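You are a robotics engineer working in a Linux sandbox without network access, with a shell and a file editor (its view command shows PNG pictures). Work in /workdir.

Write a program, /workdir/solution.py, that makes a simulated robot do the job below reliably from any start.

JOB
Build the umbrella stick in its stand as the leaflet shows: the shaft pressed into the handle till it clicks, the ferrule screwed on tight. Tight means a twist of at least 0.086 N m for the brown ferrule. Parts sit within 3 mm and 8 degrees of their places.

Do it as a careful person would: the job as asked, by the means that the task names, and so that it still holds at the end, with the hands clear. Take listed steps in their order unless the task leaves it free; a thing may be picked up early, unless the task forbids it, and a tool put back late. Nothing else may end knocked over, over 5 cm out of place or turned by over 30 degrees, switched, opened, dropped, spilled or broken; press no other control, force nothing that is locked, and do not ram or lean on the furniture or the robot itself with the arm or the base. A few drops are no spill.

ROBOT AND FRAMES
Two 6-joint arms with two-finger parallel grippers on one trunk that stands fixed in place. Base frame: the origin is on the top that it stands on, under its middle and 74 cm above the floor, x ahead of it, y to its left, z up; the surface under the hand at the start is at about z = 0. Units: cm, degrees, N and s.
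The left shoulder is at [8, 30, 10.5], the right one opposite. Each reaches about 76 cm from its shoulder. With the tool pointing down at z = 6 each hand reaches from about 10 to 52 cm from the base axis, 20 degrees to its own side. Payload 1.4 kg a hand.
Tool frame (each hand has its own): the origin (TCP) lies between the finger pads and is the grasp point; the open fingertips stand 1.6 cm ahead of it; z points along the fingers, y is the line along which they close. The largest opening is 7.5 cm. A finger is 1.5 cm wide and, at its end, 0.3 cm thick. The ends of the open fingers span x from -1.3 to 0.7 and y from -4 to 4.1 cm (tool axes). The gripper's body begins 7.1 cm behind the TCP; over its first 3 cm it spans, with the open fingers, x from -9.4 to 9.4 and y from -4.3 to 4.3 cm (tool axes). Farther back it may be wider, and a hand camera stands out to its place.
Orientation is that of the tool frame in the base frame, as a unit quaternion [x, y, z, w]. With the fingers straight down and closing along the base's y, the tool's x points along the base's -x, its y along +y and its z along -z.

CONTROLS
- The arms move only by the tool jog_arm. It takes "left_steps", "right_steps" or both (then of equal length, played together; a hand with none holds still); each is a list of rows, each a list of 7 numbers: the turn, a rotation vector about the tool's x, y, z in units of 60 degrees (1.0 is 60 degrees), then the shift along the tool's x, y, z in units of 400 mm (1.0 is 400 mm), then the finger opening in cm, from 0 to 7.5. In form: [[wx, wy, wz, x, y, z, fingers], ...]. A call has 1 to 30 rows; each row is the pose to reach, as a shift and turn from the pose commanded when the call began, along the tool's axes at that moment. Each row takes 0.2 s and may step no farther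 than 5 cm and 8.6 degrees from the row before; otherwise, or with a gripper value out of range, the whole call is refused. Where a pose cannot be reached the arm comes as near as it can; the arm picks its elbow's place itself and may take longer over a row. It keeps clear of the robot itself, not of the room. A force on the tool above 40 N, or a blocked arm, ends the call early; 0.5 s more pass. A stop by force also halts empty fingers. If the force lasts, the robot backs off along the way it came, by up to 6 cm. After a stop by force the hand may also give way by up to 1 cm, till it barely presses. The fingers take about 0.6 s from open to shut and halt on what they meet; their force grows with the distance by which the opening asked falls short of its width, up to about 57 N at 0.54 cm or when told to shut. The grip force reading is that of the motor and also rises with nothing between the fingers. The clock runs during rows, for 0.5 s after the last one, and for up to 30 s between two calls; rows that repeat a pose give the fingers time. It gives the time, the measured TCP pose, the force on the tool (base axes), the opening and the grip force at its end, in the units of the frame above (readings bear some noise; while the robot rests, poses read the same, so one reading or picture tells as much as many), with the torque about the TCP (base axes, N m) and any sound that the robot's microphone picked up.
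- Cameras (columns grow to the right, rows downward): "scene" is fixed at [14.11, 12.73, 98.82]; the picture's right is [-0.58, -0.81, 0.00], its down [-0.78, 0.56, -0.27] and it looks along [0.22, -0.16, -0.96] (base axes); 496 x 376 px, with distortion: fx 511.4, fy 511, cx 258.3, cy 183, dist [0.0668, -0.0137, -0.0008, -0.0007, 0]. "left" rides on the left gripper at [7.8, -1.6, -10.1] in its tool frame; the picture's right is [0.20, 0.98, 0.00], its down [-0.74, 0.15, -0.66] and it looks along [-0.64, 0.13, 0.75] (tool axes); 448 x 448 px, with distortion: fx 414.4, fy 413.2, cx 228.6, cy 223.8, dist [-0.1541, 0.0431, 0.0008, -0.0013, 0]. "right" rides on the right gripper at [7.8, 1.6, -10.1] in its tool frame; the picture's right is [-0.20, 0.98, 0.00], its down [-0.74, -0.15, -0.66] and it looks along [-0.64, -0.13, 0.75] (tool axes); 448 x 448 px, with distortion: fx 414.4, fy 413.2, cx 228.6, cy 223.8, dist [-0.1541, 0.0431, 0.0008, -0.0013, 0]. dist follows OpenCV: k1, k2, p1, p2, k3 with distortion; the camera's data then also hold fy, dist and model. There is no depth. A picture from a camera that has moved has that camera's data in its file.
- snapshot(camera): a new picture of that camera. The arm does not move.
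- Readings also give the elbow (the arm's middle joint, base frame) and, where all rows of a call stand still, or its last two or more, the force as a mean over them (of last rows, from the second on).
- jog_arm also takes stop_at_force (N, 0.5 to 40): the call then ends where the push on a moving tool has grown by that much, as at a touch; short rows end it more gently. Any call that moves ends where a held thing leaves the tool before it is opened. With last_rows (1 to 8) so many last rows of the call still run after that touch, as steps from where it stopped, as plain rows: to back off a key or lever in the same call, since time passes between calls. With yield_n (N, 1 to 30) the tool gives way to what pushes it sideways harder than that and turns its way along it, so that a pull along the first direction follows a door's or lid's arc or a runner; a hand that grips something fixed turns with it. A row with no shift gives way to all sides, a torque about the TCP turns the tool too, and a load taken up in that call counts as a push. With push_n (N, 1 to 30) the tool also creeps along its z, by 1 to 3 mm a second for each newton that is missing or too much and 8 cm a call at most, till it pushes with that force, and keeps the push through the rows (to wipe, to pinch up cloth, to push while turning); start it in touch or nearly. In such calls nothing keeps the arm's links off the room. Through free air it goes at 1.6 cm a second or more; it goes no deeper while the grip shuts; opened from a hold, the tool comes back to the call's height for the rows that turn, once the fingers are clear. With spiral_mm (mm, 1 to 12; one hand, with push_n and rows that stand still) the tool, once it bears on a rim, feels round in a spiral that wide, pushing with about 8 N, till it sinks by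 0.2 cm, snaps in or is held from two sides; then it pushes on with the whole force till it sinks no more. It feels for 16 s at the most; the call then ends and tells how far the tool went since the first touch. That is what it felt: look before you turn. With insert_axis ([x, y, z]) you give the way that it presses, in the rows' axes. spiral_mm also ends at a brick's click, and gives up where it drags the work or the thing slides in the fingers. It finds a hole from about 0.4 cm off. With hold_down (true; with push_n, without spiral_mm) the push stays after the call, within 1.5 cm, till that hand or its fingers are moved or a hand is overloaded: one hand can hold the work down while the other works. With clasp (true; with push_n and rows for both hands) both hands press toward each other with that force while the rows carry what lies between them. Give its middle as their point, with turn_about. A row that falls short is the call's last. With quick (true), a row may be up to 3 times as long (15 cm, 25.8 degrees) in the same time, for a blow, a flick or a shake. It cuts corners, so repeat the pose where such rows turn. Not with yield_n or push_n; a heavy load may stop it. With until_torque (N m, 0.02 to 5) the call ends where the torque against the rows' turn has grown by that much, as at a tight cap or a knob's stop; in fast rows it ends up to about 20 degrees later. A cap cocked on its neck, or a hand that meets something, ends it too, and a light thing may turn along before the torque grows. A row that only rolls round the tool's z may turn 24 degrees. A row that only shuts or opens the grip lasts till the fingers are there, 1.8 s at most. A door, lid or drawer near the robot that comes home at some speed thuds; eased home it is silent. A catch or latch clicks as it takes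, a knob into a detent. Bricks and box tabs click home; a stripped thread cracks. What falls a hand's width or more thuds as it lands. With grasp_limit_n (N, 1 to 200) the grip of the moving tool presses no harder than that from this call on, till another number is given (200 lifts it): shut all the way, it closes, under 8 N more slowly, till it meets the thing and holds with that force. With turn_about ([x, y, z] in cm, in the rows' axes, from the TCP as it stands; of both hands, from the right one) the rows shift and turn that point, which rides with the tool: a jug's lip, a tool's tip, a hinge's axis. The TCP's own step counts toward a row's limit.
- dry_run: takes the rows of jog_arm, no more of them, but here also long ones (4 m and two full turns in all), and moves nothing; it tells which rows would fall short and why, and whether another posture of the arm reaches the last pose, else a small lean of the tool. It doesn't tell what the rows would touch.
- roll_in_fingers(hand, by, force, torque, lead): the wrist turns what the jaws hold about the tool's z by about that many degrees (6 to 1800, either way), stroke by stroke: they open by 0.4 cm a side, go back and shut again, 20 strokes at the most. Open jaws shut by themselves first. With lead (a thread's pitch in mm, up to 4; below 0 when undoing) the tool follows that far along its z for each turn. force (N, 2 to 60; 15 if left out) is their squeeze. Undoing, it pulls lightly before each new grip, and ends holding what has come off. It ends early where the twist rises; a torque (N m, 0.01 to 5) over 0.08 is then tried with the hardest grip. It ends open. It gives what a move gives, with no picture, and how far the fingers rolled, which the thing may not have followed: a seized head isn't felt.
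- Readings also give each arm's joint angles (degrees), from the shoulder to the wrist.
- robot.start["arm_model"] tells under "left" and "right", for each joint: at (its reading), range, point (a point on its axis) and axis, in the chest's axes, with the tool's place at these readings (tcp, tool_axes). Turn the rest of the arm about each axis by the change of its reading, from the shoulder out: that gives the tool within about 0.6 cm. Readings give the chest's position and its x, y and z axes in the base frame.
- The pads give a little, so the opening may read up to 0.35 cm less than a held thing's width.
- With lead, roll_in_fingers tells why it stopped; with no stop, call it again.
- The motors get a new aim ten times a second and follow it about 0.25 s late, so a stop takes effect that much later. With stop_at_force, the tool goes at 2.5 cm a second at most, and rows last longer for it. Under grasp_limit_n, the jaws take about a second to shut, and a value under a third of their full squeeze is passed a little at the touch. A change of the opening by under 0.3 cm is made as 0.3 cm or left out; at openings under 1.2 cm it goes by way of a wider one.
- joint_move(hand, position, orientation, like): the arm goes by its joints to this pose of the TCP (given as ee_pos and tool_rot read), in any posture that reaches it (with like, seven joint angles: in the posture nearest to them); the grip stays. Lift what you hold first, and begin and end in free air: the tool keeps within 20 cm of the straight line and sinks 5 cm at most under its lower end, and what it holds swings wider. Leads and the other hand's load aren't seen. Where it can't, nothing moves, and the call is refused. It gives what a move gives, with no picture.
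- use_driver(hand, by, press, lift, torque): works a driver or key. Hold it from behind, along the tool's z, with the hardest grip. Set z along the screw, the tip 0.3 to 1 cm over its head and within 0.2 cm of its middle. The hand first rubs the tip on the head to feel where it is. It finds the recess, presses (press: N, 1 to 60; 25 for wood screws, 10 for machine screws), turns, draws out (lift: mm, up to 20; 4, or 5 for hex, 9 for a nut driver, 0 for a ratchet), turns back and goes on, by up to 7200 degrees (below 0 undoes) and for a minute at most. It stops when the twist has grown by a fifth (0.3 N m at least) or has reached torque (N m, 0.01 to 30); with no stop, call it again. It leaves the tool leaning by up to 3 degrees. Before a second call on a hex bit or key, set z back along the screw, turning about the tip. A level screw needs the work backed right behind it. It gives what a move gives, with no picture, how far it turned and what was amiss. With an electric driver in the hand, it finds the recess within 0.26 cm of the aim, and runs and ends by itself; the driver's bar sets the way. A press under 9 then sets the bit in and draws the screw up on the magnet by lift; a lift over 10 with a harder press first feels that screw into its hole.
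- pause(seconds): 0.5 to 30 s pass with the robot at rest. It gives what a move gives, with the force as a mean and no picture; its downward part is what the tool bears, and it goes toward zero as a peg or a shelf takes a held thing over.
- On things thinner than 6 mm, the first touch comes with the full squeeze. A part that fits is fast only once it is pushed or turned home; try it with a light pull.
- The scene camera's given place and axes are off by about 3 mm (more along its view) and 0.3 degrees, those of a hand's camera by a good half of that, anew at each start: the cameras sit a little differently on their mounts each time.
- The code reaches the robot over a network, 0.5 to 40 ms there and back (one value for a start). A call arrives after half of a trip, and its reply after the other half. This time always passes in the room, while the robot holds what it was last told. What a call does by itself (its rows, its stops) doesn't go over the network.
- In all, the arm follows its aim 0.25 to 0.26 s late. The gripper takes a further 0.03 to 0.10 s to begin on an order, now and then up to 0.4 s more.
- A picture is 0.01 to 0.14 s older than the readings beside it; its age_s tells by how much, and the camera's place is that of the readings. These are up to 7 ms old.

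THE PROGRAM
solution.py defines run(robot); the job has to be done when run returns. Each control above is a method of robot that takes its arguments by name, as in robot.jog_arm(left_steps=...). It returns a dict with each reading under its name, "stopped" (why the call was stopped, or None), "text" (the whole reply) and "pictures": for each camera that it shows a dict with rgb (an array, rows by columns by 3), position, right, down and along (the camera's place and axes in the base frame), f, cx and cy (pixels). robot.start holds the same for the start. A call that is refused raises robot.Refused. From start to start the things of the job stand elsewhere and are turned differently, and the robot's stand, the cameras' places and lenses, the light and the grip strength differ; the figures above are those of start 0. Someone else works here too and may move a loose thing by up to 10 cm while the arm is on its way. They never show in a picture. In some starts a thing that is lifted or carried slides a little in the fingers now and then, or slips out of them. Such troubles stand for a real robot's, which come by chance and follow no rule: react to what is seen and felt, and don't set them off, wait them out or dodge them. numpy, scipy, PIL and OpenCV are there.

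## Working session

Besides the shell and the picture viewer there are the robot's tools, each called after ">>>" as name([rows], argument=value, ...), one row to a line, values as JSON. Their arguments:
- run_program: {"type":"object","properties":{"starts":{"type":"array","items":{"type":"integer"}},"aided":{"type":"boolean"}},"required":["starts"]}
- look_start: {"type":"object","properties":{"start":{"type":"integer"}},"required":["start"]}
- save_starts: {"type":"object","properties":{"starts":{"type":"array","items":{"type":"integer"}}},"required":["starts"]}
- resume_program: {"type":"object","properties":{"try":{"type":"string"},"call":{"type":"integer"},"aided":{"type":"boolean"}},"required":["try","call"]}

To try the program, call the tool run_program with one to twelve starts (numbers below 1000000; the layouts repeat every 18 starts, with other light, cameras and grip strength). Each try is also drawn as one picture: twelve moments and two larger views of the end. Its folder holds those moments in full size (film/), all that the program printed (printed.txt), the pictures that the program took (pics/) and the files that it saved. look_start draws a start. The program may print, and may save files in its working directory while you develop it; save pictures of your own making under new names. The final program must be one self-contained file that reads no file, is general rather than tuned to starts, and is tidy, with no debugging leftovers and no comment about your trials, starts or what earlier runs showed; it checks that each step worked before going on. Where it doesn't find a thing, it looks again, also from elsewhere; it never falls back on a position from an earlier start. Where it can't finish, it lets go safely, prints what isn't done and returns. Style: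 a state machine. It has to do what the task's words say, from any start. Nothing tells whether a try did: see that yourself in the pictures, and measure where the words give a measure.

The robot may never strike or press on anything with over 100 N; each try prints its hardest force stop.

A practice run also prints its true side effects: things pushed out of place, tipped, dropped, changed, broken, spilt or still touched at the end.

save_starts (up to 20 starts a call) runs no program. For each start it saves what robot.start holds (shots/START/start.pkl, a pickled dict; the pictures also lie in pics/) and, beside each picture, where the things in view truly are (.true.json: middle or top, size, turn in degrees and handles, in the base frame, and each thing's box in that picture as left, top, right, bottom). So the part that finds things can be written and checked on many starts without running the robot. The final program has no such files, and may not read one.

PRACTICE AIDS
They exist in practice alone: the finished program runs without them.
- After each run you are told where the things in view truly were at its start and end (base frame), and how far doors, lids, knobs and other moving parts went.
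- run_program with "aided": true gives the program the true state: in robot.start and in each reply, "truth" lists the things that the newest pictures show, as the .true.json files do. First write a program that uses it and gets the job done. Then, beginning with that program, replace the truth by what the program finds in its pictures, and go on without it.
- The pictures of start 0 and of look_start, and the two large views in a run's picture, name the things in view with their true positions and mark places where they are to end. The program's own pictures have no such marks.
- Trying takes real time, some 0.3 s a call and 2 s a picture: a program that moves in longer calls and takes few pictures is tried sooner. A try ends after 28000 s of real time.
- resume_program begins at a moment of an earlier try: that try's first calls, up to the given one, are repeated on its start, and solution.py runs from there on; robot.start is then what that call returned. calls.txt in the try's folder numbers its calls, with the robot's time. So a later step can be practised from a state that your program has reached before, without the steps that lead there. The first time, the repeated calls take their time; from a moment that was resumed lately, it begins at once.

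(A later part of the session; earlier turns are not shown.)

```bash
cd /workdir && cat src/f_find.py
```

```text
# -------------------------------------------------------------------------------- finding things

# A shade is (log red/green, log green/blue, log brightness); a colour is a list of ranges of shades.
TABLE = np.array([0.29, 0.33, 4.62])
GREY = [((-0.08, -0.06, 4.3), (0.15, 0.19, 6.0))]
BLACK = [((-0.1, -0.1, 2.0), (0.18, 0.19, 4.5)), ((0.1, 0.05, 2.0), (0.35, 0.34, 3.7))]
COLOURS = {"stand": [((-0.08, -0.06, 4.5), (0.12, 0.14, 6.0))], "board": [((0.1, 0.36, 4.5), (0.25, 0.62, 6.0))],
           "handle": [((-0.8, -0.8, 3.0), (-0.15, -0.18, 5.4))], "shaft": [((-0.1, -0.1, 2.0), (0.4, 0.6, 6.0))],
           "cup": [((0.12, 0.75, 3.3), (0.42, 2.5, 5.4))], "spring": GREY, "runner": BLACK, "sleeve": GREY, "notch": BLACK,
           "washer": [((-0.8, 0.15, 3.2), (-0.12, 0.7, 5.2))], "rosette": [((0.7, -0.1, 3.3), (1.6, 0.4, 5.3))],
           "table": [((0.22, 0.2, 3.6), (0.42, 0.44, 4.85))], "cap": GREY, "ferrule": [((0.45, 0.38, 3.0), (0.75, 0.85, 4.7))],
           "fingers": [((-0.1, -0.1, 2.0), (0.35, 0.34, 4.7))]}
CONTRASTS = {"stand": (-3.5, -3.5, 0.5), "board": (-7.0, 7.0, 2.3)}      # from the table's shade to a plate's
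SURE = 0.6
VIEW_DOUBT = np.repeat([0.06, 0.1], 3)
WORK_AREA = np.array([[-2.0, -38.0], [60.0, 44.0]])


@functools.lru_cache(6)
def shades(view):
    logs = np.log(cv2.GaussianBlur(view.rgb.astype(np.float32), (0, 0), 1.0 if view.arm else 0.4) + 8)
    return np.dstack([logs[..., 0] - logs[..., 1], logs[..., 1] - logs[..., 2], logs.mean(2)])


def table_tint(views):
    """A camera's colour cast, from the wood of the table."""
    grid = np.mgrid[8:48, -22:25, 0:1].reshape(3, -1).T
    wood = np.vstack([sample(shades(view), view.project(grid[in_sight(view, grid)])) for view in views])
    wood = wood[wood[:, 0] > np.percentile(wood[:, 0], 40)]
    return np.clip(np.median(wood, 0) - TABLE, [-0.12, -0.12, -0.3], [0.12, 0.12, 0.3])


@functools.lru_cache(8)
def layers(view, name):
    """A picture's shades, and as a fourth layer how well each pixel has a thing's colour, from 0 to 1."""
    image = shades(view) - view.tint.astype(np.float32)
    beyond = [np.sum((np.maximum(np.maximum(low - image, image - high), 0) / np.float32([0.06, 0.07, 0.25])) ** 2, 2)
              for low, high in np.float32(COLOURS[name])]
    return np.dstack([image, 1 / (1 + np.min(beyond, 0)) ** 2])


def looks(view, thing):
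    """The layers by which a thing is known; a spring in the fingers goes by its ribs."""
    if thing.name == "spring" and thing.holder:
        return ribbing(view, thing)[..., None] * np.float32([0.25, 0, 0, 1])
    return layers(view, thing.name)


def all_round(edges, normals):
    """The mean of some edges' strengths (..., n), lessened where one side of the outline has none."""
    sides = np.maximum(normals @ circle(1, 0, 6)[:, :2].T - 0.3, 0)
    return np.sqrt(edges.mean(-1) * np.exp(np.log((edges @ sides + 0.4) / (sides.sum(0) + 1)).mean(-1)))


def colour_chart(view, thing, reach, screens):
    """How well a thing's outline and colour fit a picture at shifts of up to `reach` pixels, and the chart's step."""
    place, step = thing.seen_at(view), np.clip(reach / 14, 0.6, 2.2)
    eye = carry(inverse(place), view.eye)
    size = thing.shape.radius * view.focal[0] / norm(eye - thing.shape.middle)
    points, pixels, normals, rim = contour(view, thing, screens, np.clip(size / 7, 1.0, 8.0))
    skin = carry(place, thing.shape.skin(eye, 30))
    skin = view.project(skin[in_sight(view, skin, screens)])
    if rim.sum() < 8 or len(skin) < 4:
        return None
    gap = 2.2 if view.arm else 1.3
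    beside = carry(inverse(place) @ view.pose, 300 * view.rays(pixels + gap * normals))
    outer = np.flatnonzero(rim & ~blocked(eye, beside, thing.shape.quads))
    outer = outer[::len(outer) // 120 + 1]
    if len(outer) < 8:
        return None
    image, line = looks(view, thing), np.arange(-int(reach / step) - 1, int(reach / step) + 2) * step
    shifts = np.stack(np.meshgrid(line, line), -1)[:, :, None]
    inner, out = (sample(image, shifts + (pixels + way * gap * normals)[outer]) for way in (-1, 1))
    contrast = np.sum(((inner - out)[..., :3] / np.float32((0.1, 0.12, 0.3))) ** 2, -1)
    edges = contrast / (contrast + 1) * (0.25 + 0.75 * inner[..., 3])
    if thing.name != "shaft":
        edges *= 1 - 0.4 * out[..., 3]
    filling = np.sqrt(sample(image, shifts + skin)[..., 3].mean(-1))
    return all_round(edges, normals[outer]) * filling * (1 - np.exp(-len(outer) / 8)), step


@functools.lru_cache(4)
def edge_layers(view):
    """How clearly an edge runs through each pixel, for each of twelve directions across it."""
    dx, dy, grain = gradients(view)
    xx, xy, yy = (np.einsum("ijk,ijk->ij", a, b) for a, b in ((dx, dx), (dx, dy), (dy, dy)))
    ways = np.float32(circle(1, 0, 24)[:12, :2])
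    across, found = [np.sqrt(abs(c * c * xx + 2 * c * s * xy + s * s * yy)) for c, s in ways], []
    for k, way in enumerate(np.round(1.2 * ways).astype(int)):
        clean = np.maximum(across[k] - 0.8 * across[k - 6] - np.float32(grain), 0)
        clean *= across[k] >= np.maximum(np.roll(across[k], way, (1, 0)), np.roll(across[k], -way, (1, 0)))
        found.append(cv2.GaussianBlur(cv2.dilate(clean / (clean + np.float32(4 * grain)), None), (0, 0), 0.7))
    return np.array(found)


def edge_chart(view, thing, reach, screens):
    """How well a thing's edges lie on a picture's at shifts of up to `reach` pixels, and the chart's step."""
    _, pixels, normals, _ = contour(view, thing, screens, 4.0)
    if len(pixels) < 10:
        return None
    edges, size = edge_layers(view), (2 * int(reach) + 3,) * 2
    ways = np.round(deg(np.arctan2(normals[:, 1], normals[:, 0])) / 15).astype(int) % 12
    patches = [cv2.getRectSubPix(edges[way], size, tuple(pixel)) for way, pixel in zip(ways, pixels)]
    return all_round(np.dstack(patches), normals), 1.0


def joint_chart(view, thing, reach, screens):
    """How well both a thing's colour and its edges fit a picture."""
    colour, edges = (charting(view, thing, reach, screens) for charting in (colour_chart, edge_chart))
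    if colour is None or edges is None:
        return None
    line = (np.arange(len(edges[0])) - len(edges[0]) // 2) / colour[1] + len(colour[0]) // 2
    return np.sqrt(edges[0] * sample(np.float32(colour[0]), np.stack(np.meshgrid(line, line), -1))), 1.0


def locate(views, thing, reach, screens=(), charting=colour_chart):
    """Shifts a thing, by up to `reach` along each axis, to where the pictures show it best.

    Returns its score there, from 0 to 1, and the views that had it in sight.
    """
    pitch, most = (0.04, 22) if charting is edge_chart else (0.06, 14 if min(reach) else 24)
    counts = [0 if r == 0 else int(np.clip(r / pitch, 3, most)) for r in reach]
    grid = np.stack(np.meshgrid(*[np.linspace(-1, 1, 2 * n + 1) for n in counts]), -1).reshape(-1, 3)
    scores, used = np.zeros(len(grid)), []
    for view in views:
        middle = carry(thing.seen_at(view), thing.shape.middle)
        if (middle - view.eye) @ view.pose[:3, 2] < 5:
            continue
        shifts = view.project(middle + grid * reach @ thing.frame(view)[:3, :3].T) - view.project(middle)
        chart, step = charting(view, thing, abs(shifts).max(), screens) or (None, None)
        if chart is not None:
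            scores += sample(chart.astype(np.float32), shifts / step + len(chart) // 2)
            used.append(view)
    if not used:
        return 0.0, used
    best = np.argmax(scores * (1 - 0.06 * np.sum((grid * np.sign(reach)) ** 2, 1)))
    thing.place = moved(thing.place, grid[best] * reach)
    return scores[best] / len(used), used


def align(view, hand):
    """Shifts a watching camera so that it shows the fingers of the other hand where they are."""
    tool, opening = view.tools[hand], view.openings.pop(hand)
    fingers = Thing("fingers", tool, shape=Shape(*finger_lofts(opening, 0.0, FINGER[2:])))
    if locate([view], fingers, (1.2, 1.2, 1.2), charting=joint_chart)[0] > 0.25:
        locate([view], fingers, (0.16, 0.16, 0.16), charting=edge_chart)
        view.correct(np.r_[(tool - fingers.place)[:3, 3], 0, 0, 0])
    view.openings[hand] = opening


def find_foot(views, rod, screens):
    """Slides a held rod, which can only have sunk, to where its sides end in the pictures. Returns whether that was far."""
    sunk = carry(inverse(rod.place), TIP)[2] - PARTS[rod.name].grip
    levels, evidence = np.arange(int(20 * max(sunk + 0.5, 0)), -90, -1) * 0.05, 0
    for view in views:
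        axis = carry(rod.seen_at(view), np.outer(levels, UP))
        side = rod.shape.radius * unit(np.cross(axis[0] - axis[1], view.eye - axis))
        pixels = view.project([axis + side, axis - side])
        edges = sample(edge_layers(view)[round(heading(pixels[0, 0] - pixels[1, 0]) / 15) % 12], pixels)
        evidence += in_sight(view, axis, screens) * (np.where(levels > 0, edges.mean(0), edges.min(0)) - 0.25)
    gains = np.cumsum(evidence) - evidence[levels >= 0].sum()
    if gains.max() > 3:
        rod.place = rod.place @ pose(UP * levels[gains.argmax()])
    return gains.max() > 3


def find_anew(views, thing, screens):
    """Moves a thing that fits some picture badly to a clearly better place nearby. Returns whether there is one."""
    scores = [locate([view], thing.at(thing.place), (0.05, 0.05, 0.05), screens, edge_chart) for view in views]
    scores, other = [score for score, used in scores if used] or [1.0], thing.at(thing.place)
    if min(scores) < 0.5 and locate(views, other, (0.9, 0.9, 0.3), screens, edge_chart)[0] > np.mean(scores) + 0.06:
        thing.place = other.place
        return True
    return False


def track(views, held, target, reach):
    """Finds a held part, which may have slid or turned in the fingers, and its target in two hands' pictures.

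    Returns how clearly they show the part.
    """
    align(views[1], held.holder.hand)
    locate(views, target, (reach, reach, 0.3), [held], edge_chart)
    charting, options = colour_chart if held.name == "spring" else edge_chart, []
    slides, step = [(1.1, 0, 0.06), (1.0, 0, 0.3), (0.92, 0, 1.0)], np.clip(30 / held.shape.height, 2.5, 7.5)
    for weight, tilt, span in slides + [(0.88, count * step, 1.0) for count in (-1, 1, -2, 2, -3, 3)]:
        if tilt and (held.name == "spring" or max(option[0] for option in options) > SURE + 0.05):
            break
        option = held.at(moved(held.place, rotation=spin(1, tilt), about=np.zeros(3)))
        score = locate(views, option, (span, min(span, 0.12), span), [target], charting)[0]
        if span > 0.3:
            score = locate(views, option, (0.3, 0.12, 0.3), [target], charting)[0]
        options.append((weight * score, tilt, option.place))
    score, tilt, held.place = max(options, key=lambda option: option[0])
    turning = 3.0 if tilt else 0.3 if held.name == "spring" else 1.0
    doubts = {held: [0.12, 0.05, 0.12, 0.5, turning, 1.0], target: [0.15, 0.15, 0.1, 0.4, 0.4, 1.0], views[1]: 2 * VIEW_DOUBT}
    for _ in range(3):
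        fit(views, doubts, spreads=(2.0, 1.4, 1.0, 0.8))
        if not (held.name == "shaft" and find_foot(views, held, [target]) or find_anew(views, target, [held])):
            break
    return score


def is_tall(name):
    return SHAPES[name].height > 1.5 * SHAPES[name].radius


def tilt_of(thing):
    return angle_between(thing.place[:3, 2], UP)


def middle_of(thing):
    return carry(thing.place, thing.shape.middle)


def turning_over(thing):
    return pose(2 * thing.shape.middle, spin(0, 180))


def is_other_way_up(views, thing):
    """Whether a part's edges fit some pictures clearly better when it is turned over."""
    gain = 0.0
    for view, (sign, place) in itertools.product(views, ((-1, thing.place), (1, thing.place @ turning_over(thing)))):
        option = thing.at(place)
        locate([view], option, (0.4, 0.4, 0.4), charting=edge_chart)
        fit([view], {option: [0.1, 0.1, 0.3, 1e-3, 1e-3, 1e-3]}, spreads=(2, 1.4, 1))
        gain += sign * locate([view], option, (0.05, 0.05, 0.05), charting=edge_chart)[0]
    Rig.log(None, "way up", thing.name, round(gain / len(views), 3), round(tilt_of(thing)))  #DBG
    return gain > 0.025 * len(views)


def postures(name):
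    """Turns in which a part may be met, each with how likely it is."""
    tall, turns = is_tall(name), [(spin(2, yaw), 1.0) for yaw in (range(0, 90, 22) if name == "handle" else [0])]
    turns += [(spin(2, yaw) @ spin(1, 90 if tall else 48), 0.9) for yaw in range(0, 360, 20 if tall else 30)]
    turns += [(spin(2, yaw) @ spin(1, 90), 0.8) for yaw in range(0, 360, 20) if name == "notch"]
    return turns + [(np.eye(3), 0.75)] * (not tall)


def resting(name, view, pixel, rotation, support):
    """A thing with its middle at a pixel and its lowest point on whatever supports it there."""
    shape, level = SHAPES[name], 0.6
    rise = -((shape.points - shape.middle) @ rotation[2]).min()
    for _ in range(2):
        level = support(name, view.on_level([pixel], level + rise)[0])
    return Thing(name, pose(view.on_level([pixel], level + rise)[0] - rotation @ shape.middle, rotation))


def blobs(view, name, allowed, count):
    """Pixels in the middle of patches that have a thing's colour and size, the clearest first."""
    shape, ((x0, y0), (x1, y1)) = SHAPES[name], WORK_AREA
    grid = np.mgrid[x0:x1:0.2, y0:y1:0.2, 0:1].transpose(1, 2, 3, 0)[:, :, 0] + UP * (0.5 + shape.height / 2)
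    pixels = view.project(grid)
    chart, size = sample(layers(view, name), pixels)[..., 3] * view.inside(pixels), 3 * shape.radius
    core = cv2.GaussianBlur(chart, (0, 0), size)
    around = [np.roll(core, step, (0, 1)) for step in np.round(circle(3.2 * size, 0, 8)[:, :2]).astype(int)]
    strength = core - (np.sort(around, 0)[-2] if size < 8 else 0)
    peaks = np.argwhere((strength == cv2.dilate(strength, np.ones((int(size) * 4 + 1,) * 2))) & (strength > 0.01))
    peaks = peaks[allowed(grid[tuple(peaks.T)]) & view.inside(pixels[tuple(peaks.T)])] if len(peaks) else peaks
    return [pixels[i, j] for i, j in sorted(peaks, key=lambda peak: -strength[tuple(peak)])[:count]]


def spill(view, thing):
    """The share of a thing's surroundings that has its colour as well; told for bright things and toppled grey ones."""
    toppled = COLOURS[thing.name] is GREY and tilt_of(thing) > 20
    if not toppled and thing.name not in ("handle", "cup", "washer", "rosette"):
        return 0.0
    pixels, ways = view.project(carry(thing.place, thing.shape.points)), circle(1, 0, 24)[:, :2]
    centre, gap = pixels.mean(0), 0.5 * view.focal[0] / norm(middle_of(thing) - view.eye) + 1
    around = centre + ways * (((pixels - centre) @ ways.T).max(0) + gap)[:, None]
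    return max(0.0, sample(layers(view, thing.name), around)[:, 3].mean() - 0.12 * toppled)


def hunt(view, name, allowed, support, count):
    """The places in a picture that look most like a thing, best first, with their scores."""
    found, reach = [], 0.5 + 0.25 * SHAPES[name].radius
    for pixel in blobs(view, name, allowed, count):
        options = [(resting(name, view, pixel, rotation, support), weight) for rotation, weight in postures(name)]
        options = [(weight * locate([view], thing, (reach, reach, 0))[0], thing) for thing, weight in options]
        score, thing = max(options, key=lambda option: option[0])
        found.append((score * (1 - spill(view, thing)) ** 2, thing))
    return sorted(found, key=lambda option: -option[0])


def find_plate(views, name, allowed):
    """How clearly a plain rectangular plate stands out from the table on all four sides, and the plate where it does so best."""
    pitch, middle, gap = 0.25, np.array([30.0, 0.0, 0.7]), 3
    line = np.arange(-170, 171) * pitch
    cells = np.stack(np.meshgrid(line, line, 0.0), -1)[:, :, 0]
    size, coarse, charts = cells.shape[:2], cells[::4, ::4].reshape(-1, 3) + middle, []

    def spread_out(flags):
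        return cv2.resize(np.float32(flags).reshape(cells[::4, ::4].shape[:2]), size)

    for view in views:
        shade, seen = sample(shades(view), view.project(cells + middle)), spread_out(in_sight(view, coarse))
        gaudy = np.any(abs(shade - (0.2, 0.35, 0))[..., :2] > (0.4, 0.55), -1)
        charts.append(np.float32(np.dstack([shade @ CONTRASTS[name], seen, gaudy * seen])))
    free, options = spread_out(allowed(coarse)), []
    halves = np.round(SHAPES[name].points[:, :2].max(0) / pitch).astype(int)
    for yaw in range(0, 180, 3):
        matrix = cv2.getRotationMatrix2D((size[0] // 2,) * 2, yaw, 1.0)
        score, *images = (cv2.warpAffine(chart, matrix, size) for chart in (free, *charts))
        inside = cv2.blur(sum(images), (2 * halves).tolist())
        score *= (1 - inside[..., 2] / (inside[..., 1] + 0.01)) ** 6
        for axis, way in itertools.product((0, 1), (1, -1)):
            sums = 0
            for image in images:
                inner, outer = (np.roll(image, -way * (halves[axis] + step), 1 - axis) for step in (-gap, gap))
                seen = inner[..., 1] * outer[..., 1]
                sums += np.dstack([np.clip(inner[..., 0] - outer[..., 0] - 0.3, 0, 1) * seen, seen])
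            sums = cv2.blur(sums / np.maximum(sums[..., 1:], 1), np.where([axis, 1 - axis], 2 * halves - 1, 1).tolist())
            score *= (sums[..., 0] + 0.015) / (sums[..., 1] + 0.06)
        cell = np.unravel_index(score.argmax(), score.shape)
        options.append((score[cell] ** 0.25, Thing(name, pose((spin(2, yaw) @ cells[cell] + middle) * [1, 1, 0], spin(2, yaw)))))
    return max(options, key=lambda option: option[0])


def right_wall(views, thing):
    """From 0.4 to 1: how well the wall of the spring or the sleeve, which are alike in outline, is ribbed or smooth."""
    if thing.name not in ("spring", "sleeve"):
        return 1.0
    wall, ribs = np.vstack([circle(thing.shape.radius, z) for z in np.linspace(0.1, 0.9, 20) * thing.shape.height]), []
    for view in views:
        facing = wall[unit(wall[:, :2]) @ unit(carry(inverse(thing.place), view.eye)[:2]) > 0.6]
        ribs.append(sample(ribbing(view, thing), view.project(carry(thing.place, facing))).mean())
    return np.interp(np.mean(ribs), [0.1, 0.22], [0.4, 1] if thing.name == "spring" else [1, 0.4])


def examine(views, name, point, support, screens=()):
    """The pose in which a part that rests near a point best explains some pictures, and its score."""
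    shape, options, results = SHAPES[name], [], []
    for rotation, weight in postures(name):
        if weight < 1 and max(option[0] for option in options) > SURE + 0.1:
            break
        rise = -((shape.points - shape.middle) @ rotation[2]).min()
        thing = Thing(name, pose([*point[:2], support(name, point) + rise + 0.1] - rotation @ shape.middle, rotation))
        options.append((weight * locate(views, thing, (1.4, 1.4, 0.35), screens)[0], weight, thing))
    cameras = {view: VIEW_DOUBT for view in views}
    for _, weight, thing in sorted(options, key=lambda option: -option[0])[:4]:
        tilt = 1e-3 if weight == 1 or name == "notch" else 12
        found = fit(views, {thing: [0.3, 0.3, 0.15, tilt, tilt, 12], **cameras}, screens, keep=False)
        if tilt > 1 and tilt_of(thing) < (20 if is_tall(name) else 6):
            thing.place = moved(thing.place, rotation=swing(thing.place[:3, 2], UP), about=middle_of(thing))
        scores = [locate([view], thing.at(thing.place), (0.15, 0.15, 0.15), screens) for view in views]
        score = np.mean([score for score, used in scores if used] or 0)
        results.append((np.sqrt(weight) * score * (0.3 + np.mean([share for share, _ in found.values()])), score, thing))
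    _, score, thing = max(results, key=lambda result: result[0])
    return score * right_wall(views, thing) * (1 - np.mean([spill(view, thing) for view in views])) ** 3, thing
```

```bash
cd /workdir && cat src/g_bench.py
```

```text
# ------------------------------------------------------------------------ what lies on the table

PEGS = np.array([(x, y, 0.9) for x in (-6.5, 0, 6.5) for y in (-3, 3)])
BOARDS = ("board 1", "board 2")
DISCS = ("washer", "rosette", "cap")
SEARCH_ORDER = ("handle", "rosette", "washer", "cup", "ferrule", "cap", "runner", "notch", "sleeve", "spring")
LIKENESS = collections.defaultdict(lambda: 0.35, handle=0.25, ferrule=0.22)      # score from which a part counts as found

# Where the tool waits out of the scene camera's sight: x, y toward its own side, z, azimuth inward, lean.
PARKING = [(22, 44, 26, -42, 30), (34, -8, 27, 40, 45), (10, 66, 27, -86, 48)]
# Where it goes for the pictures that calibrate it: x, y toward its own side, z, azimuth inward, lean, bank, roll.
TOUR = [(30, 20, 27, 35, 40, 0, 0), (40, 16, 26, 10, 45, 22, -10), (42, 4, 27, 5, 48, -15, 15),
        (33, -3, 26, 10, 38, 10, 0), (36, 7, 15, 20, 20, -18, -12), (40, 12, 13, 40, 35, 15, 12),
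        (27, 3, 15, 5, 15, 0, 0), (26, 10, 22, 0, 30, -20, 0), (38, 0, 17, 35, 45, 0, -15)]
# Likewise for pictures of the table from high up.
SCOUTING = [(x, y, 27, azimuth, lean, 0, 112) for x, y, azimuth, lean in (
    (26, 20, 20, 35), (26, 12, 60, 25), (26, 4, 60, 25), (20, -4, 60, 35), (26, -12, 60, 35))]
PATCHES = [(x, y) for y, way in ((0, 1), (16, -1), (30, 1), (-16, -1), (-30, 1)) for x in (14, 30, 44)[::way]]
MAST = np.linspace((0, 0, 7), (-19, 0, 55), 20), np.full(20, 2.6)       # balls that cover the trunk's mast


def footprint(thing):
    """The upright obstacles that cover a thing."""
    place, points = thing.place, carry(thing.place, thing.shape.points)
    top = points[:, 2].max()
    if thing.name == "stand":
        return [prism(place, (4.2, 5.0), top=0.9), prism(place, (2.34, 2.34), top=top)]
    if thing.name == "board":
        return [prism(place, (10, 6.25), top=top)] + [prism(pose(p), radius=0.4, top=2.2) for p in carry(place, PEGS)]
    centre, size, yaw = cv2.minAreaRect(points[:, :2].astype(np.float32))
    radius = min(size) / 2 * (1.0 if place[2, 2] > 0.7 and thing.name != "handle" else 0.4)
    return [prism(pose([*centre, 0], spin(2, yaw)), np.array(size) / 2 - radius, radius, top)]


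class Bench:
    """The things on the table, and the looking that keeps this knowledge fresh."""

    def __init__(self, rig):
        self.rig = rig
        self.things, self.views, self.scenes, self.tried = {}, [], [], []
        self.clutter = np.zeros((0, 3))
        self.misses = collections.defaultdict(list)         # where a hand came for a part and did not see it
        self.in_vain = collections.Counter()                # searches for a part since it was last found

    def note(self, key, thing):
        self.things[key] = thing
        self.rig.obstacles[key] = footprint(thing)

    def forget(self, key):
        self.things.pop(key, None), self.rig.obstacles.pop(key, None)

    @property
    def boards(self):
        return [thing for thing in self.things.values() if thing.name == "board"]

    def support(self, name, point):
        """The height at which a thing rests at a point of the table."""
        for fixture in self.things.values():
            local = carry(inverse(fixture.place), point)[:2]
            if fixture.name == "stand" and np.all(abs(local) < (4.2, 5.0)):
                return 0.8
            if fixture.name == "board" and np.all(abs(local) < (10, 6.25)):
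                return 1.9 if name in DISCS and norm(PEGS[:, :2] - local, axis=1).min() < 1.3 else 0.9
        return 0.0

    def lies_flat(self, thing):
        """Whether a disc lies on something that leaves no room under its rim."""
        if thing.name not in DISCS or tilt_of(thing) > 20 or self.is_mounted(thing):
            return False
        return self.support(thing.name, thing.place[:3, 3]) < 1.5

    def is_mounted(self, thing):
        return bool(norm((thing.place - self.things["stand"].place)[:2, 3]) < 1.5 and tilt_of(thing) < 20)

    def screens(self, name, point):
        """The known things that may hide part of something at a point."""
        return [thing for key, thing in self.things.items()
                if key != name and thing.name != "board" and norm((thing.place[:3, 3] - point)[:2]) < 9]

    def open_table(self, points, margin=0.0):
        """Which points lie in front of the leaflets and beside the robot."""
        free = (prism_distance(points * [1, 1, 0], self.rig.obstacles["robot"]) + [1.5, 1.5, 0, 0, 0]).min(1) > margin
        if self.rig.wall is not None:
            local = carry(inverse(self.rig.wall), points * [1, 1, 0])
            free &= (local[:, 2] > margin) | (local[:, 0] < 2)
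        return free

    def unclaimed(self, name, points):
        """Which points lie beside the other known things, plates apart."""
        claimed = [footprint(thing)[-1] for key, thing in self.things.items() if key != name and thing.name != "board"]
        return prism_distance(points * [1, 1, 0], claimed).min(1) > 0.2

    # -- looking

    def parked(self, arm, place=PARKING[0]):
        x, y, z, azimuth, lean = place
        return arm.chain.motors(pose([x, -arm.chain.side * y, z], leaning(arm.chain.side * azimuth, lean)))

    def is_parked(self, arm):
        return abs(arm.q - self.parked(arm)).max() < 4

    def park(self, arm, place=PARKING[0]):
        self.rig.travel(arm, self.parked(arm, place))

    def covering(self, arm, motors):
        """Balls that cover an arm with room to spare."""
        centres, radii = arm.balls(motors)
        radii[-5:] += (1.0, 2.5, 1.5, 0.5, 0.0)
        return np.vstack([centres[0], arm.chain.base + np.outer([-8, -3, 3], UP)]), np.r_[radii + 0.5, 4.5, 5, 6]

    def scene(self):
        view = self.rig.snapshot()
        view.balls = [self.covering(arm, arm.q) for arm in self.rig.arms] + [MAST]
        return view

    def overview(self, *earlier):
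        """Scene pictures that together show as much of the table as can be; what was seen before no longer counts."""
        for arm in self.rig.arms:
            self.park(arm)
        self.views, self.scenes, self.tried = [], [self.scene(), *earlier], []
        grid = np.mgrid[12:52:2, -26:35:2, 0:1].reshape(3, -1).T
        for (k, arm), place in itertools.product(enumerate(self.rig.arms), PARKING[1:]):
            first = self.scenes[0]
            unseen = grid[shadowed(first, grid, first.balls[k]) & ~np.any([in_sight(view, grid) for view in self.scenes], 0)]
            if np.sum(~shadowed(first, unseen, self.covering(arm, self.parked(arm, place)))) > 15:
                self.park(arm, place)
                self.scenes.append(self.scene())
        for arm in self.rig.arms:
            self.park(arm)

    def tour(self, arm, stops):
        """Hand pictures from some tool poses, each raised as far as the room demands."""
        rig, side, views = self.rig, arm.chain.side, []
        self.park(rig.other(arm))
        for x, y, z, azimuth, lean, bank, roll in stops:
            rotation = spin(2, side * azimuth) @ spin(0, side * bank) @ spin(1, 180 - lean) @ spin(2, side * roll)
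            for lift in (0, 4, 8, 12):
                goal = arm.chain.motors(pose([x, -side * y, z + lift], rotation @ spin(1, -1.5 * lift)))
                if goal is not None and rig.clearance(arm, goal, TRAVEL_FLOOR) > 2 and rig.go(arm, goal):
                    views.append(rig.snapshot(arm))
                    break
        return views

    def vantage(self, arm, point, bearing, lean, distance, partner=None, screens=(), margin=2.0):
        """Motor angles that give a camera a free sight of a point, near a wished bearing, lean and distance."""
        options = np.mgrid[-90:91:15, 0:61:12, 0:10:3, -18:10:9].reshape(4, -1).T
        costs = np.sum(((options - (0, lean, 0, -9)) / (25, 20, 4, 14)) ** 2, 1)
        quads = [carry(thing.place, thing.shape.quads) for thing in screens]
        for (swerve, tilt, extra, dip), cost in zip(options[np.argsort(costs)], np.sort(costs)[:700]):
            camera = pose(rotation=leaning(bearing + swerve, tilt)) @ arm.mount
            eye = point - (distance + extra) * camera[:3, :3] @ spin(0, -dip)[:, 2]
            goal = arm.chain.motors(pose(eye - camera[:3, 3], leaning(bearing + swerve, tilt)), 3.0)
            if (goal is not None and self.rig.clearance(arm, goal, 4.0, partner=partner) > margin
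                    and not (quads and blocked(eye, point[None], np.concatenate(quads))[0])):
                return cost, goal
        return np.inf, None

    def sightings(self, point, count=3):
        """The stored hand pictures that show a point best, from different sides."""
        ring = point + circle(1.5, 0, 6)
        views = [view for view in self.views if norm(view.eye - point) < 38 and view.eye[2] > 0.4 * norm(view.eye - point)
                 and in_sight(view, ring).all()]
        chosen = []
        for view in sorted(views, key=lambda view: norm(view.eye - point)):
            if all(angle_between(view.eye - point, other.eye - point) > 18 for other in chosen):
                chosen.append(view)
        return chosen[:count]

    def look(self, point, distance=22.0, lean=5):
        """Takes one more hand picture of a point, from a new side."""
        taken = [heading(point - view.eye) for view in self.sightings(point, 9)]
        taken += [bearing for spot, bearing in self.tried if norm(spot - point) < 3]
        options = []
        for arm in self.rig.arms:
            radial = heading(point - arm.chain.base)
            for bearing in radial + np.array([0, -50, 50]):
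                if all(abs(wrap(bearing - other)) > 30 for other in taken):
                    cost, goal = self.vantage(arm, point, bearing, lean, distance, self.parked(self.rig.other(arm)))
                    options.append((cost + 2 * self.is_parked(arm) + abs(bearing - radial) / 50, goal, arm, bearing))
        _, goal, arm, bearing = min(options, key=lambda option: option[0], default=[None] * 4)
        if goal is not None:
            self.tried.append((point, bearing))
            self.park(self.rig.other(arm))
            if self.rig.go(arm, goal):
                self.views.append(self.rig.snapshot(arm))
        return goal is not None

    # -- finding

    def find_fixture(self, key, views):
        """Finds the stand or a peg board in some pictures, away from the other fixtures. Returns a score with it."""
        others = [self.things[other].place[:2, 3] for other in ("stand", *BOARDS) if other != key and other in self.things]

        def allowed(points):
            apart = [norm(points[:, :2] - point, axis=1) > 9 for point in others]
            return np.all([points[:, 0] < 50, abs(points[:, 1]) < 32, self.open_table(points, 3.0), *apart], 0)

        score, thing = find_plate(views, key.split()[0], allowed)
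        self.rig.log("fixture", key, round(score, 2), thing.place[:3, 3], round(heading(thing.place[:3, 0])), len(views))  #DBG
        fit(views, {thing: [1, 1, 1e-3, 1e-3, 1e-3, 5]})
        return score, thing

    def scout(self):
        """Hand pictures of the table from high up, taken with the arms roughly calibrated."""
        tours = [self.tour(arm, stops) for arm in self.rig.arms for stops in (TOUR, SCOUTING)]
        views = [view for tour in tours for view in tour]
        adjust_arms(self.rig.arms, views, match_views(views))
        return tours[1] + tours[3]

    def find_fixtures(self, thorough):
        """Finds the stand and the boards from above; where that leaves a doubt, the hands look from high up as well."""
        self.rig.tints["scene"], scouting = table_tint(self.scenes), []
        for view in self.scenes:
            view.tint = self.rig.tints["scene"]
        for key in ("stand", *BOARDS):
            options = [self.find_fixture(key, self.scenes)]
            if thorough or options[0][0] < SURE:
                scouting = scouting or self.scout()
                options.append(self.find_fixture(key, scouting))
            score, thing = max(options, key=lambda option: option[0])
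            if score < 0.42:
                raise Trouble(f"the {thing.name} is not to be seen")
            self.note(key, thing)

    def follow_boards(self):
        """Notes where a board that was moved lies now, and moves along what it carries."""
        for key in BOARDS:
            before, (score, now) = self.things[key].place, self.find_fixture(key, self.scenes)
            shift, angle = now.place[:3, 3] - before[:3, 3], wrap(heading(now.place[:3, 0]) - heading(before[:3, 0]), 180)
            if score > 0.75 and (norm(shift) > 0.7 or abs(angle) > 4):
                change = moved(before, shift, spin(2, angle)) @ inverse(before)
                for name, thing in list(self.things.items()):
                    if np.all(abs(carry(inverse(before), thing.place[:3, 3])[:2]) < (10, 6.25)):
                        self.note(name, thing.at(change @ thing.place))

    def calibrate(self):
        """Learns where the hands and cameras truly are. The shaft may stand anywhere on a board meanwhile."""
        rig, fixtures = self.rig, list(self.things.values())
        rig.obstacles["shaft"] = [prism(board.place, (6.5, 3), 1.0, 18.6) for board in self.boards]
        for arm in rig.arms:
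            self.views += self.tour(arm, TOUR)
            for fixture in fixtures:
                point = middle_of(fixture)
                if rig.go(arm, self.vantage(arm, point, heading(point - arm.chain.base), 5, 25)[1]):
                    self.views.append(rig.snapshot(arm))
        spots = adjust_arms(rig.arms, self.views, match_views(self.views))
        for arm in rig.arms:
            own = [view for view in self.views if view.arm is arm]
            rig.tints[arm.hand] = table_tint(own) * [1, 1, 0]
            for view in own:
                view.tint = rig.tints[arm.hand]
        change = level_arms(rig.arms, self.views, fixtures)
        rig.log("calibrated", len(self.views), len(spots), [arm.chain.offset for arm in rig.arms], turn_of(change[:3, :3]), [f.place[:2, 3] for f in fixtures])  #DBG
        scores = [locate(self.views, f.at(f.place), (0.2, 0.2, 0.2), charting=edge_chart)[0] for f in fixtures]
        if min(scores) < 0.4 or norm(turn_of(change[:3, :3])) > 4:
            raise Trouble("the hands' cameras do not agree with the picture from above")
        rig.wall = find_leaflet(carry(change, spots), rig.random)
        for key, fixture in list(self.things.items()):
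            self.note(key, fixture)
        view, given = self.scenes[0], self.scenes[0].pose
        fit([view], {view: [0.5, 0.5, 0.5, 0.4, 0.4, 1.5], **{Thing(f.name, f.place): 1e-3 for f in fixtures}},
            spreads=(6, 4, 3, 2, 1.4, 1))
        rig.scene_error = view.pose @ inverse(given) @ rig.scene_error
        for other in self.scenes:
            other.pose = view.pose

    def find_holder(self):
        """Finds the peg in which the shaft stands; returns whether there is one."""
        def standing(point, views):
            holder, shaft = Thing("holder", pose(point)), Thing("shaft", pose(point))
            scores = [locate(views, holder, (0.4, 0.4, 0.2), (), edge_chart)[0]]
            scores += [locate(views, shaft, (reach, reach, 0), [holder], charting)[0]
                       for reach, charting in ((0.4, colour_chart), (0.2, edge_chart))]
            return np.cbrt(np.prod(scores)), shaft

        pegs = np.vstack([carry(board.place, PEGS) for board in self.boards])
        hints = [standing(peg, [view for view in self.views if norm(view.eye - peg) < 48] + self.scenes)[0] for peg in pegs]
        self.rig.log("holder", np.sort(hints)[::-1][:4])  #DBG
        for peg in pegs[np.argsort(hints)[:-5:-1]]:
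            while len(self.sightings(peg + 3 * UP)) < 2 and self.look(peg + 3 * UP, 24):
                pass
            score, shaft = standing(peg, self.sightings(peg + 3 * UP))
            self.rig.log("holder", peg, score.round(2), shaft.place[:3, 3] - peg)  #DBG
            if score > 0.34:
                self.note("holder", Thing("holder", pose(peg)))
                self.note("shaft", shaft)
                return True
        return False

    def hints(self, name, pictures):
        """Places where pictures hint at a part, the likeliest first."""
        found = []
        for view in pictures:
            def allowed(points):
                return self.open_table(points) & self.unclaimed(name, points) & in_sight(view, points)

            found += hunt(view, name, allowed, self.support, 3 if view.arm else 7)
        distinct = []
        for score, thing in sorted(found, key=lambda option: -option[0]):
            if score > 0.12 and all(norm(middle_of(thing) - point) > 2 for _, point in distinct):
                distinct.append((score, middle_of(thing)))
        return distinct

    def verify(self, name, point, eager):
        """How well a part at a point explains the hand pictures; if eager, takes those that are missing."""
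        for _ in range(3):
            if len(self.sightings(point)) >= 2 or not eager or not self.look(point):
                break
        views = self.sightings(point)
        if not views:
            return 0.0, None
        score, thing = examine(views, name, point, self.support, self.screens(name, point))
        self.rig.log("  verify", name, point, len(views), round(score, 2), middle_of(thing), thing.place[:3, 2])  #DBG
        if not self.unclaimed(name, carry(thing.place, np.outer([0.3, 1, 1.7], thing.shape.middle))).all():
            score *= 0.6
        score *= 0.8 ** sum(norm(spot - middle_of(thing)) < 1.5 for spot in self.misses[name])
        if name == "handle" and score > LIKENESS[name] and tilt_of(thing) > 20:
            self.find_hole(thing)
        return score, thing

    def find_hole(self, handle):
        """Looks at an end of the handle, and turns its frame over if the hole is at the other end than was thought."""
        over = handle.place @ turning_over(handle)
        ends = [place @ pose(2 * handle.shape.middle) for place in (handle.place, over)]
        for _ in range(5):
            options = [(angle_between(view.eye - end[:3, 3], end[:3, 2]), k, view) for k, end in enumerate(ends)
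                       for view in self.views if norm(view.eye - end[:3, 3]) < 40 and in_sight(view, carry(end, circle(1, 0, 8))).all()]
            angle, k, view = min(options, key=lambda option: option[0], default=(90, 0, None))
            if angle < 68:
                seen = handle.at(handle.place)
                locate([view], seen, (0.6, 0.6, 0.6))
                face = moved(ends[k], seen.place[:3, 3] - handle.place[:3, 3])
                light = [sample(shades(view), view.project(carry(face, circle(radius, 0))))[:, 2] for radius in (0.1, 0.3, 0.5, 0.9)]
                self.rig.log("hole", k, angle, np.median(light[3]) - np.min(light[:3]))  #DBG
                if (np.median(light[3]) - np.min(light[:3]) > 0.3) == (k == 1):
                    handle.place = over
                return
            self.look(middle_of(handle), 24, 30)

    def find(self, name, pictures, known=0.0):
        """Looks for a part wherever some pictures hint at it, and notes it if it beats a known score. Returns the score."""
        hints, best, where = self.hints(name, pictures)[:7], known, None
        self.rig.log("hints", name, [(round(float(s), 2), p[:2].round(0)) for s, p in hints])  #DBG
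        for likelihood, point in hints:
            if likelihood < 0.9 * best * hints[0][0]:
                break
            score, thing = self.verify(name, point, best < SURE + 0.1)
            if score > best:
                best, where = score, thing
        if where is not None and len(self.sightings(middle_of(where))) < 2:
            best, where = self.verify(name, middle_of(where), True)
        if best <= max(known, LIKENESS[name] * 0.8 ** min(self.in_vain[name], 2)):
            return known
        self.note(name, where)
        return best

    def search(self, name, tour=()):
        """Looks for a part from above, in earlier hand pictures, then patch by patch, till it is plainly found."""
        score, plain = self.find(name, self.scenes), LIKENESS[name] + 0.1
        if score < plain and tour:
            score = self.find(name, tour, score)
        for x, y in PATCHES:
            if score < plain and self.look(np.array([x, y, 1.0]), 30):
                score = self.find(name, self.views[-1:], score)
        self.in_vain[name] = 0 if score else self.in_vain[name] + 1
        return score > 0

    def find_clutter(self):
        """Notes whatever else the scene pictures show on the table as low obstacles."""
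        (x0, y0), (x1, y1) = WORK_AREA
        grid = np.mgrid[x0:x1:1.5, y0:y1:1.5, 1:2].reshape(3, -1).T
        known = [p for thing in self.things.values() for p in footprint(thing)]
        grid = grid[self.open_table(grid, 1.0) & (prism_distance(grid * [1, 1, 0], known).min(1) > 1.5)]
        taken = np.zeros(len(grid), bool)
        for view in self.scenes:
            pixels, mask = view.project(grid), np.ones((view.height, view.width), np.uint8)
            for thing in self.things.values():
                cv2.fillConvexPoly(mask, cv2.convexHull(view.project(carry(thing.place, thing.shape.points)).astype(np.int32)), 0)
            wood = sample(cv2.blur(layers(view, "table")[..., 3], (3, 3)), pixels)
            taken |= (wood < 0.35) & (sample(cv2.erode(mask, np.ones((7, 7))), pixels) > 0) & in_sight(view, grid)
        self.clutter = grid[taken & (prism_distance(grid * [1, 1, 0], self.rig.obstacles["robot"]).min(1) > 3)]

    def mind_clutter(self, point):
        near = self.clutter[norm(self.clutter - point, axis=1) < 16]
        self.rig.obstacles["clutter"] = [prism(pose(cell), radius=1.3, top=2.8) for cell in near]
```

```bash
cd /workdir && grep -n -i "would meet\|TRAVEL\|TROUBLE" runs/035_start400/printed.txt | cut -c1-330 | head -20; grep -l "would meet" runs/*/printed.txt runs/*/calls.txt 2>/dev/null | head -30; cat dev/build.py | head -70
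```

```text
runs/023_start0/printed.txt
"""build.py [final] [resume RUN PATTERN] [stop STATE NAME] [extra FILE]"""
import sys,glob,re,base64,zlib
a=sys.argv[1:];fs=sorted(glob.glob('/workdir/src/[a-x]_*.py'));s=''.join(open(f).read() for f in fs)
if 'final' in a:
    s=re.sub(r'[ ]*# DBG-BEGIN.*?# DBG-END\n','',s,flags=re.S);s=''.join(l for l in s.splitlines(True) if '#DBG' not in l)
else:
    s+=open('/workdir/src/y_debug.py').read()
    if 'resume' in a:
        i=a.index('resume');d=glob.glob(f'/workdir/runs/{a[i+1]}*')[0];f=sorted(glob.glob(f'{d}/ck_*{a[i+2]}*.pkl'))[0]
        s+='RESUME = %r\n'%base64.b64encode(zlib.compress(open(f,'rb').read())).decode();print(d.split('/')[-1],f.split('/')[-1])
    if 'at' in a:
        import pickle;call=int(a[a.index('at')+1]);X=pickle.load(open(d+'/views.pkl','rb'))[2];A={}
        for k in sorted(X['aims']):
            if k<=call: A[X['aims'][k][0]]=X['aims'][k][1].tolist()
        F=[f for f in X['fits'] if pickle.load(open(d+'/views.pkl','rb'))[1][f[1][-1][0]]['call']<=call][-1]
        s+='AT = %r\n'%((call,A,[(n,p.tolist(),h) for n,p,h in F[2]]),)
    if 'stop' in a: i=a.index('stop');s+='STOP_AFTER = (%r, %r)\n'%(a[i+1],a[i+2])
    if 'extra' in a: s+=open(a[a.index('extra')+1]).read()
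compile(s,'solution.py','exec');open('/workdir/solution.py','w').write(s)
```

```bash
cd /workdir && cat dev/drop.py; cat dev/env.py | head -80; cat src/y_debug.py
```

```text
# practice only: lets go of some parts in mid-carry
_go, _DROPPED, _R = Rig.go, set(), np.random.default_rng()
_PLAN = None
def _dropping_go(self, arm, goal):
    global _PLAN
    if _PLAN is None:
        _R2 = np.random.default_rng(int(self.robot.start["pictures"]["scene"]["rgb"].sum()))
        _PLAN = {"cup", "notch", "cap", *_R2.choice(["handle", "spring", "runner", "sleeve", "washer", "rosette", "ferrule"], 3, replace=False).tolist()}
    if arm.load is not None and arm.load.name in _PLAN - _DROPPED and goal is not None:
        _DROPPED.add(arm.load.name)
        path = self.route(arm, goal)
        if path is not None:
            path = np.vstack([arm.q, path]); share = _R.uniform(0, 0.9) * (len(path) - 1); k = int(share)
            self.follow(arm, [*path[1:k + 1], path[k] + (share - k) * (path[k + 1] - path[k])], 3.2)
        self.log("DROP", arm.load.name, (arm.tool @ arm.load.place)[:3, 3])
        self.set_grip(arm, min(7.5, arm.opening + 0.8)); self.set_grip(arm, arm.grip); self.squeeze(arm, 10)
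        raise Trouble("let go")
    return _go(self, arm, goal)
Rig.go = _dropping_go
_finish = Job.finish
def _skipping_finish(self):
    if self.name in self.todo and self.name not in ("handle", "shaft") and self.arm.load is None:
        self.rig.log("SKIPPED", self.name); print("SKIPPED", self.name)
        self.rig.set_grip(self.arm, OPEN); self.todo.remove(self.name)
        if self.todo: return State.NEXT
    return _finish(self)
Job.finish = _skipping_finish
import pickle,json,sys,os,glob,time
import numpy as np,cv2
sys.path.insert(0,'/workdir/dev')
from lm import mont
def source(names=None):
    fs=sorted(glob.glob('/workdir/src/*.py'))
    return [f for f in fs if 'y_debug' not in f and 'z_' not in f]
G=globals()
for f in source(): exec(compile(open(f).read(),f,'exec'),G)
Rig.log=lambda self,*a:print(*a)
Rig.note=lambda *a:None
Rig.keep=lambda *a:None
np.set_printoptions(precision=2,suppress=True,linewidth=170)
class FakeArm:
    def __init__(s,h): s.hand=h
ARMS={h:FakeArm(h) for h in('left','right')}
NAMES=dict(handle='square blue handle',cup='yellow tip cup',spring='buffer spring',runner='slim runner',sleeve='white stop sleeve',notch='top notch',washer='green felt washer',rosette='red rosette',cap='silver top cap',shaft='short shaft',ferrule='brown ferrule')
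def true_thing(T,n):
    t=T[NAMES[n]];return Thing(n,pose([*t['centre'][:2],t['foot_top_z'][0]],spin(2,t['yaw'])))
def overlay(v,things,size=420,centre=None,half=None,screens=(),gam=.7,dots=True):
    C=[contour(v,t,[o for o in (*things,*screens) if o is not t],3.5) for t in things]
    px=v.project(carry(things[0].seen_at(v),things[0].shape.points))
    c=(px.min(0)+px.max(0))/2 if centre is None else v.project(centre);h=half or max(np.ptp(px,axis=0).max()*.62,14);k=size/(2*h)*(-1 if v.hand else 1)
    M=np.array([[k,0,size/2-k*c[0]],[0,k,size/2-k*c[1]]]);im=cv2.warpAffine(np.ascontiguousarray(v.rgb[...,::-1]),M,(size,size),flags=cv2.INTER_CUBIC);im=(255*(im/255.)**gam).astype(np.uint8)
    if dots:
      for P,p,n,rim in C:
        for a,r in zip(p*k+M[:,2],rim): cv2.circle(im,tuple((a*16).astype(int)),16,(0,255,0) if r else (255,0,255),-1,cv2.LINE_AA,4)
    return im
def load_run(d):
    d=glob.glob(f'/workdir/runs/{d}*')[0] if not d.startswith('/') else d
    start,V,extra=pickle.load(open(d+'/views.pkl','rb'));out=[]
    for i,r in enumerate(V):
        v=View(dict(r['pic'],rgb=cv2.imdecode(r['jpg'],1)));v.given=v.pose.copy();v.pose=r['pose'].copy();v.tag=r['tag'];v.hand=r['hand'];v.arms=r['arms'];v.index=i;v.call=r['call'];v.rec=r
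        v.tools={h:a['tool'].copy() for h,a in r['arms'].items()};v.openings={h:a['opening'] for h,a in r['arms'].items()};v.arm=ARMS.get(v.hand)
        if v.hand: v.opening=r['arms'][v.hand]['opening'];v.motors=r['arms'][v.hand]['q'];v.slack=r['arms'][v.hand]['slack']
        out.append(v)
    return start,out,extra
def show(v): return np.ascontiguousarray(v.rgb[::-1,::-1,::-1] if v.hand else v.rgb[...,::-1])
def section(v,c,half=2.2,z0=-.5,z1=6,ppc=70,grid=True):
    """picture resampled on the vertical plane through c facing the camera"""
    c=np.array(c,float);d=unit(np.r_[(c-v.eye)[:2],0]);r=np.cross(d,UP)
    U,Z=np.meshgrid(np.arange(-half,half,1/ppc),np.arange(z1,z0,-1/ppc))
    P=np.r_[c[:2],0]+U[...,None]*r+Z[...,None]*UP;px=v.project(P).astype(np.float32)
    im=cv2.remap(v.rgb[...,::-1].copy(),px[...,0],px[...,1],cv2.INTER_LANCZOS4)
    im=(255*(im/255.)**.65).astype(np.uint8)
    if grid:
        for z in np.arange(np.ceil(z0*2)/2,z1,.5):
            y=int((z1-z)*ppc)
            for u in np.arange(np.ceil(-half*2)/2,half,.5): cv2.circle(im,(int((u+half)*ppc),y),1,(255,255,0),-1)
            if z%1==0: cv2.putText(im,'%d'%z,(0,y+4),0,.4,(255,255,0),1)
    return im
def recal(start,V,**kw):
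    arms=[Arm(h,start) for h in('left','right')];A={a.hand:a for a in arms};C=[v for v in V if v.tag=='cal']
    for v in V:
        if v.hand:
            v.arm=A[v.hand]
            if v.arm.mount is None: v.arm.mount=v.arms[v.hand]['mount']
    return arms,C
def repose(arms,V):
    for v in V:
        v.tools={a.hand:a.chain.frames(a.chain.links(v.arms[a.hand]['q'])+v.arms[a.hand]['slack'])[0] for a in arms}
        if v.hand: v.pose=v.tools[v.hand]@v.arm.mount
def procr(A,B):
    a,b=A.mean(0),B.mean(0);R=Rotation.align_vectors(B-b,A-a)[0].as_matrix();return pose(b-R@a,R)
def load_shot(n):
    s=pickle.load(open(f'/workdir/shots/{n}/start.pkl','rb'));T={t['name']:t for t in json.load(open(f'/workdir/shots/{n}/pics/000_scene.true.json'))['things']}
    v=View(s['pictures']['scene']);v.hand=None;arms=[Arm(h,s) for h in('left','right')];v.tools={a.hand:a.tool for a in arms};v.openings={a.hand:7.5 for a in arms}
    return s,v,T
SHOTS=sorted(int(d) for d in os.listdir('/workdir/shots'))
def prepared(d):
    s,V,T=load_run(d);T=T.get('T',T);arms,C=recal(s,V);fn=f'/tmp/{d}.pairs'
    if not os.path.exists(fn): pickle.dump(match_views(C),open(fn,'wb'))
    spots=adjust_arms(arms,C,pickle.load(open(fn,'rb')))
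    for h in (None,'left','right'):
        t=table_tint([v for v in V if v.hand==h][:9])
        for v in V:
            if v.hand==h: v.tint=t*[1,1,h is None]
    ok=lambda p:(p[:,0]<50)&(abs(p[:,1])<32)
    fx=[hunt(V[0],'stand',ok,True,0,3)[0][1]]+[t for _,t in hunt(V[0],'board',ok,True,0,3)[:2]]
    for t in fx: fit(V[:1],{t:[1,1,1e-3,1e-3,1e-3,5]})


# DBG-BEGIN
np.set_printoptions(precision=2, suppress=True, linewidth=170)
LOG = open("log.txt", "w")
VIEWS, NUDGES, FITS, STATES, AIMS = [], [], [], [], {}
STD = ("t:", "left_", "right_", "chest", "left joints", "right joints")
def _log(self, *a):
    print(f"[{getattr(self, 'calls', 0)} {getattr(self, 'clock', 0):.0f}s]", *a, file=LOG, flush=True)
def _note(self, reply):
    self.calls = getattr(self, "calls", 0) + 1
    self.clock = reply.get("t", 0)
    self.truth = reply.get("truth", getattr(self, "truth", None))
    STATES.append((self.calls, {a.hand: (a.q.copy(), np.array(reply[a.hand + "_force"]), np.array(reply[a.hand + "_torque"]), a.opening, reply[a.hand + "_grip_force"]) for a in self.arms}))
    extra = [l for l in reply["text"].splitlines() if not l.startswith(STD)]
    if extra and extra != ["taken"] or reply["stopped"]:
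        self.log("REPLY", reply["stopped"], extra)
def _keep(self, view, picture):
    self.calls = getattr(self, "calls", 0) + 1
    view.index = len(VIEWS)
    VIEWS.append(dict(pic={k: v for k, v in picture.items() if k != "rgb"}, jpg=_spool(view.rgb), tint=view.tint, truth=getattr(self, "truth", None), hand=view.arm.hand if view.arm else None,
        pose=view.pose.copy(), tag=getattr(self, "tag", ""), call=self.calls,
        arms={a.hand: dict(q=a.q.copy(), slack=a.slack.copy(), opening=a.opening, offset=a.chain.offset.copy(), mount=a.mount, tool=a.tool,
                           load=a.load.name if a.load else None, in_hand=a.load.place.copy() if a.load else None) for a in self.arms}))
SPOOL = open("spool.bin", "w+b")
def _spool(rgb):
    data = cv2.imencode(".png", rgb)[1].tobytes(); SPOOL.write(data); return len(data)
def _dump(robot, extra=None):
    SPOOL.seek(0)
    for v in VIEWS: v["jpg"] = np.frombuffer(SPOOL.read(v["jpg"]), np.uint8)
    SPOOL.truncate(0)
    pickle.dump((robot.start, VIEWS, dict(extra or {}, nudges=NUDGES, fits=FITS, states=STATES, aims=AIMS)), open("views.pkl", "wb"))
def _record(label, views, things):
    FITS.append((label, [(v.index, v.pose.copy(), {h: t.copy() for h, t in v.tools.items()}) for v in views],
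                 [(t.name, t.place.copy(), t.holder.hand if t.holder else None) for t in things], [None if t.shape is SHAPES[t.name] else t.shape.lofts for t in things]))
    return len(FITS) - 1
Rig.log, Rig.note, Rig.keep = _log, _note, _keep
import sys, types, base64, zlib
def _module():
    m = types.ModuleType(__name__); m.__dict__.update(globals()); sys.modules[__name__] = m
def _checkpoint(job, state):
    _module()
    rig, bench = job.rig, job.bench
    saved = rig.robot, bench.views, bench.scenes
    rig.robot, bench.views, bench.scenes = None, [], []
    Shape.__reduce__ = lambda s: (Shape, tuple(s.lofts))
    open(f"ck_{rig.calls:04d}_{state.name}_{job.name}.pkl", "wb").write(pickle.dumps((job, state.name)))
    rig.robot, bench.views, bench.scenes = saved
def _resume(robot, blob):
    _module()
    job, state = pickle.loads(zlib.decompress(base64.b64decode(blob)))
    job.rig.robot = robot
    if isinstance(job.rig.wall, tuple): job.rig.wall = job.rig.wall[0] @ pose([-job.rig.wall[1], 0, 0])
    for k in ("at_stand", "fastened"): job.__dict__.setdefault(k, False)
    job.rig.__dict__.setdefault("leeway", 0.0)
    job.__dict__.setdefault("cramped", collections.Counter())
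    job.bench.__dict__.setdefault("misses", collections.defaultdict(list))
    job.bench.__dict__.setdefault("in_vain", collections.Counter())
    if AT:
        job.rig.calls = AT[0] - 1
        job.rig.take(robot.start if "left_ee_pos" in robot.start else robot.pause(seconds=0.5))
        for a in job.rig.arms: a.aim = np.array(AT[1].get(a.hand, a.aim))
        for n, p, h in AT[2]:
            if h: job.arm.load.place = np.array(p)
            else: job.target = job.built().at(np.array(p))
    return job, State[state]
def _truth(rig, name):
    full = dict(handle='square blue handle',cup='yellow tip cup',spring='buffer spring',runner='slim runner',sleeve='white stop sleeve',notch='top notch',washer='green felt washer',rosette='red rosette',cap='silver top cap',shaft='short shaft',ferrule='brown ferrule').get(name)
    return "".join("<%.1f %.1f %.1f t%d y%d>" % (*t["centre"], t["tilt"], t["yaw"]) for t in getattr(rig, "truth", None) or [] if t["name"] == full)
RESUME = AT = None
STOP_AFTER = None
# DBG-END
```

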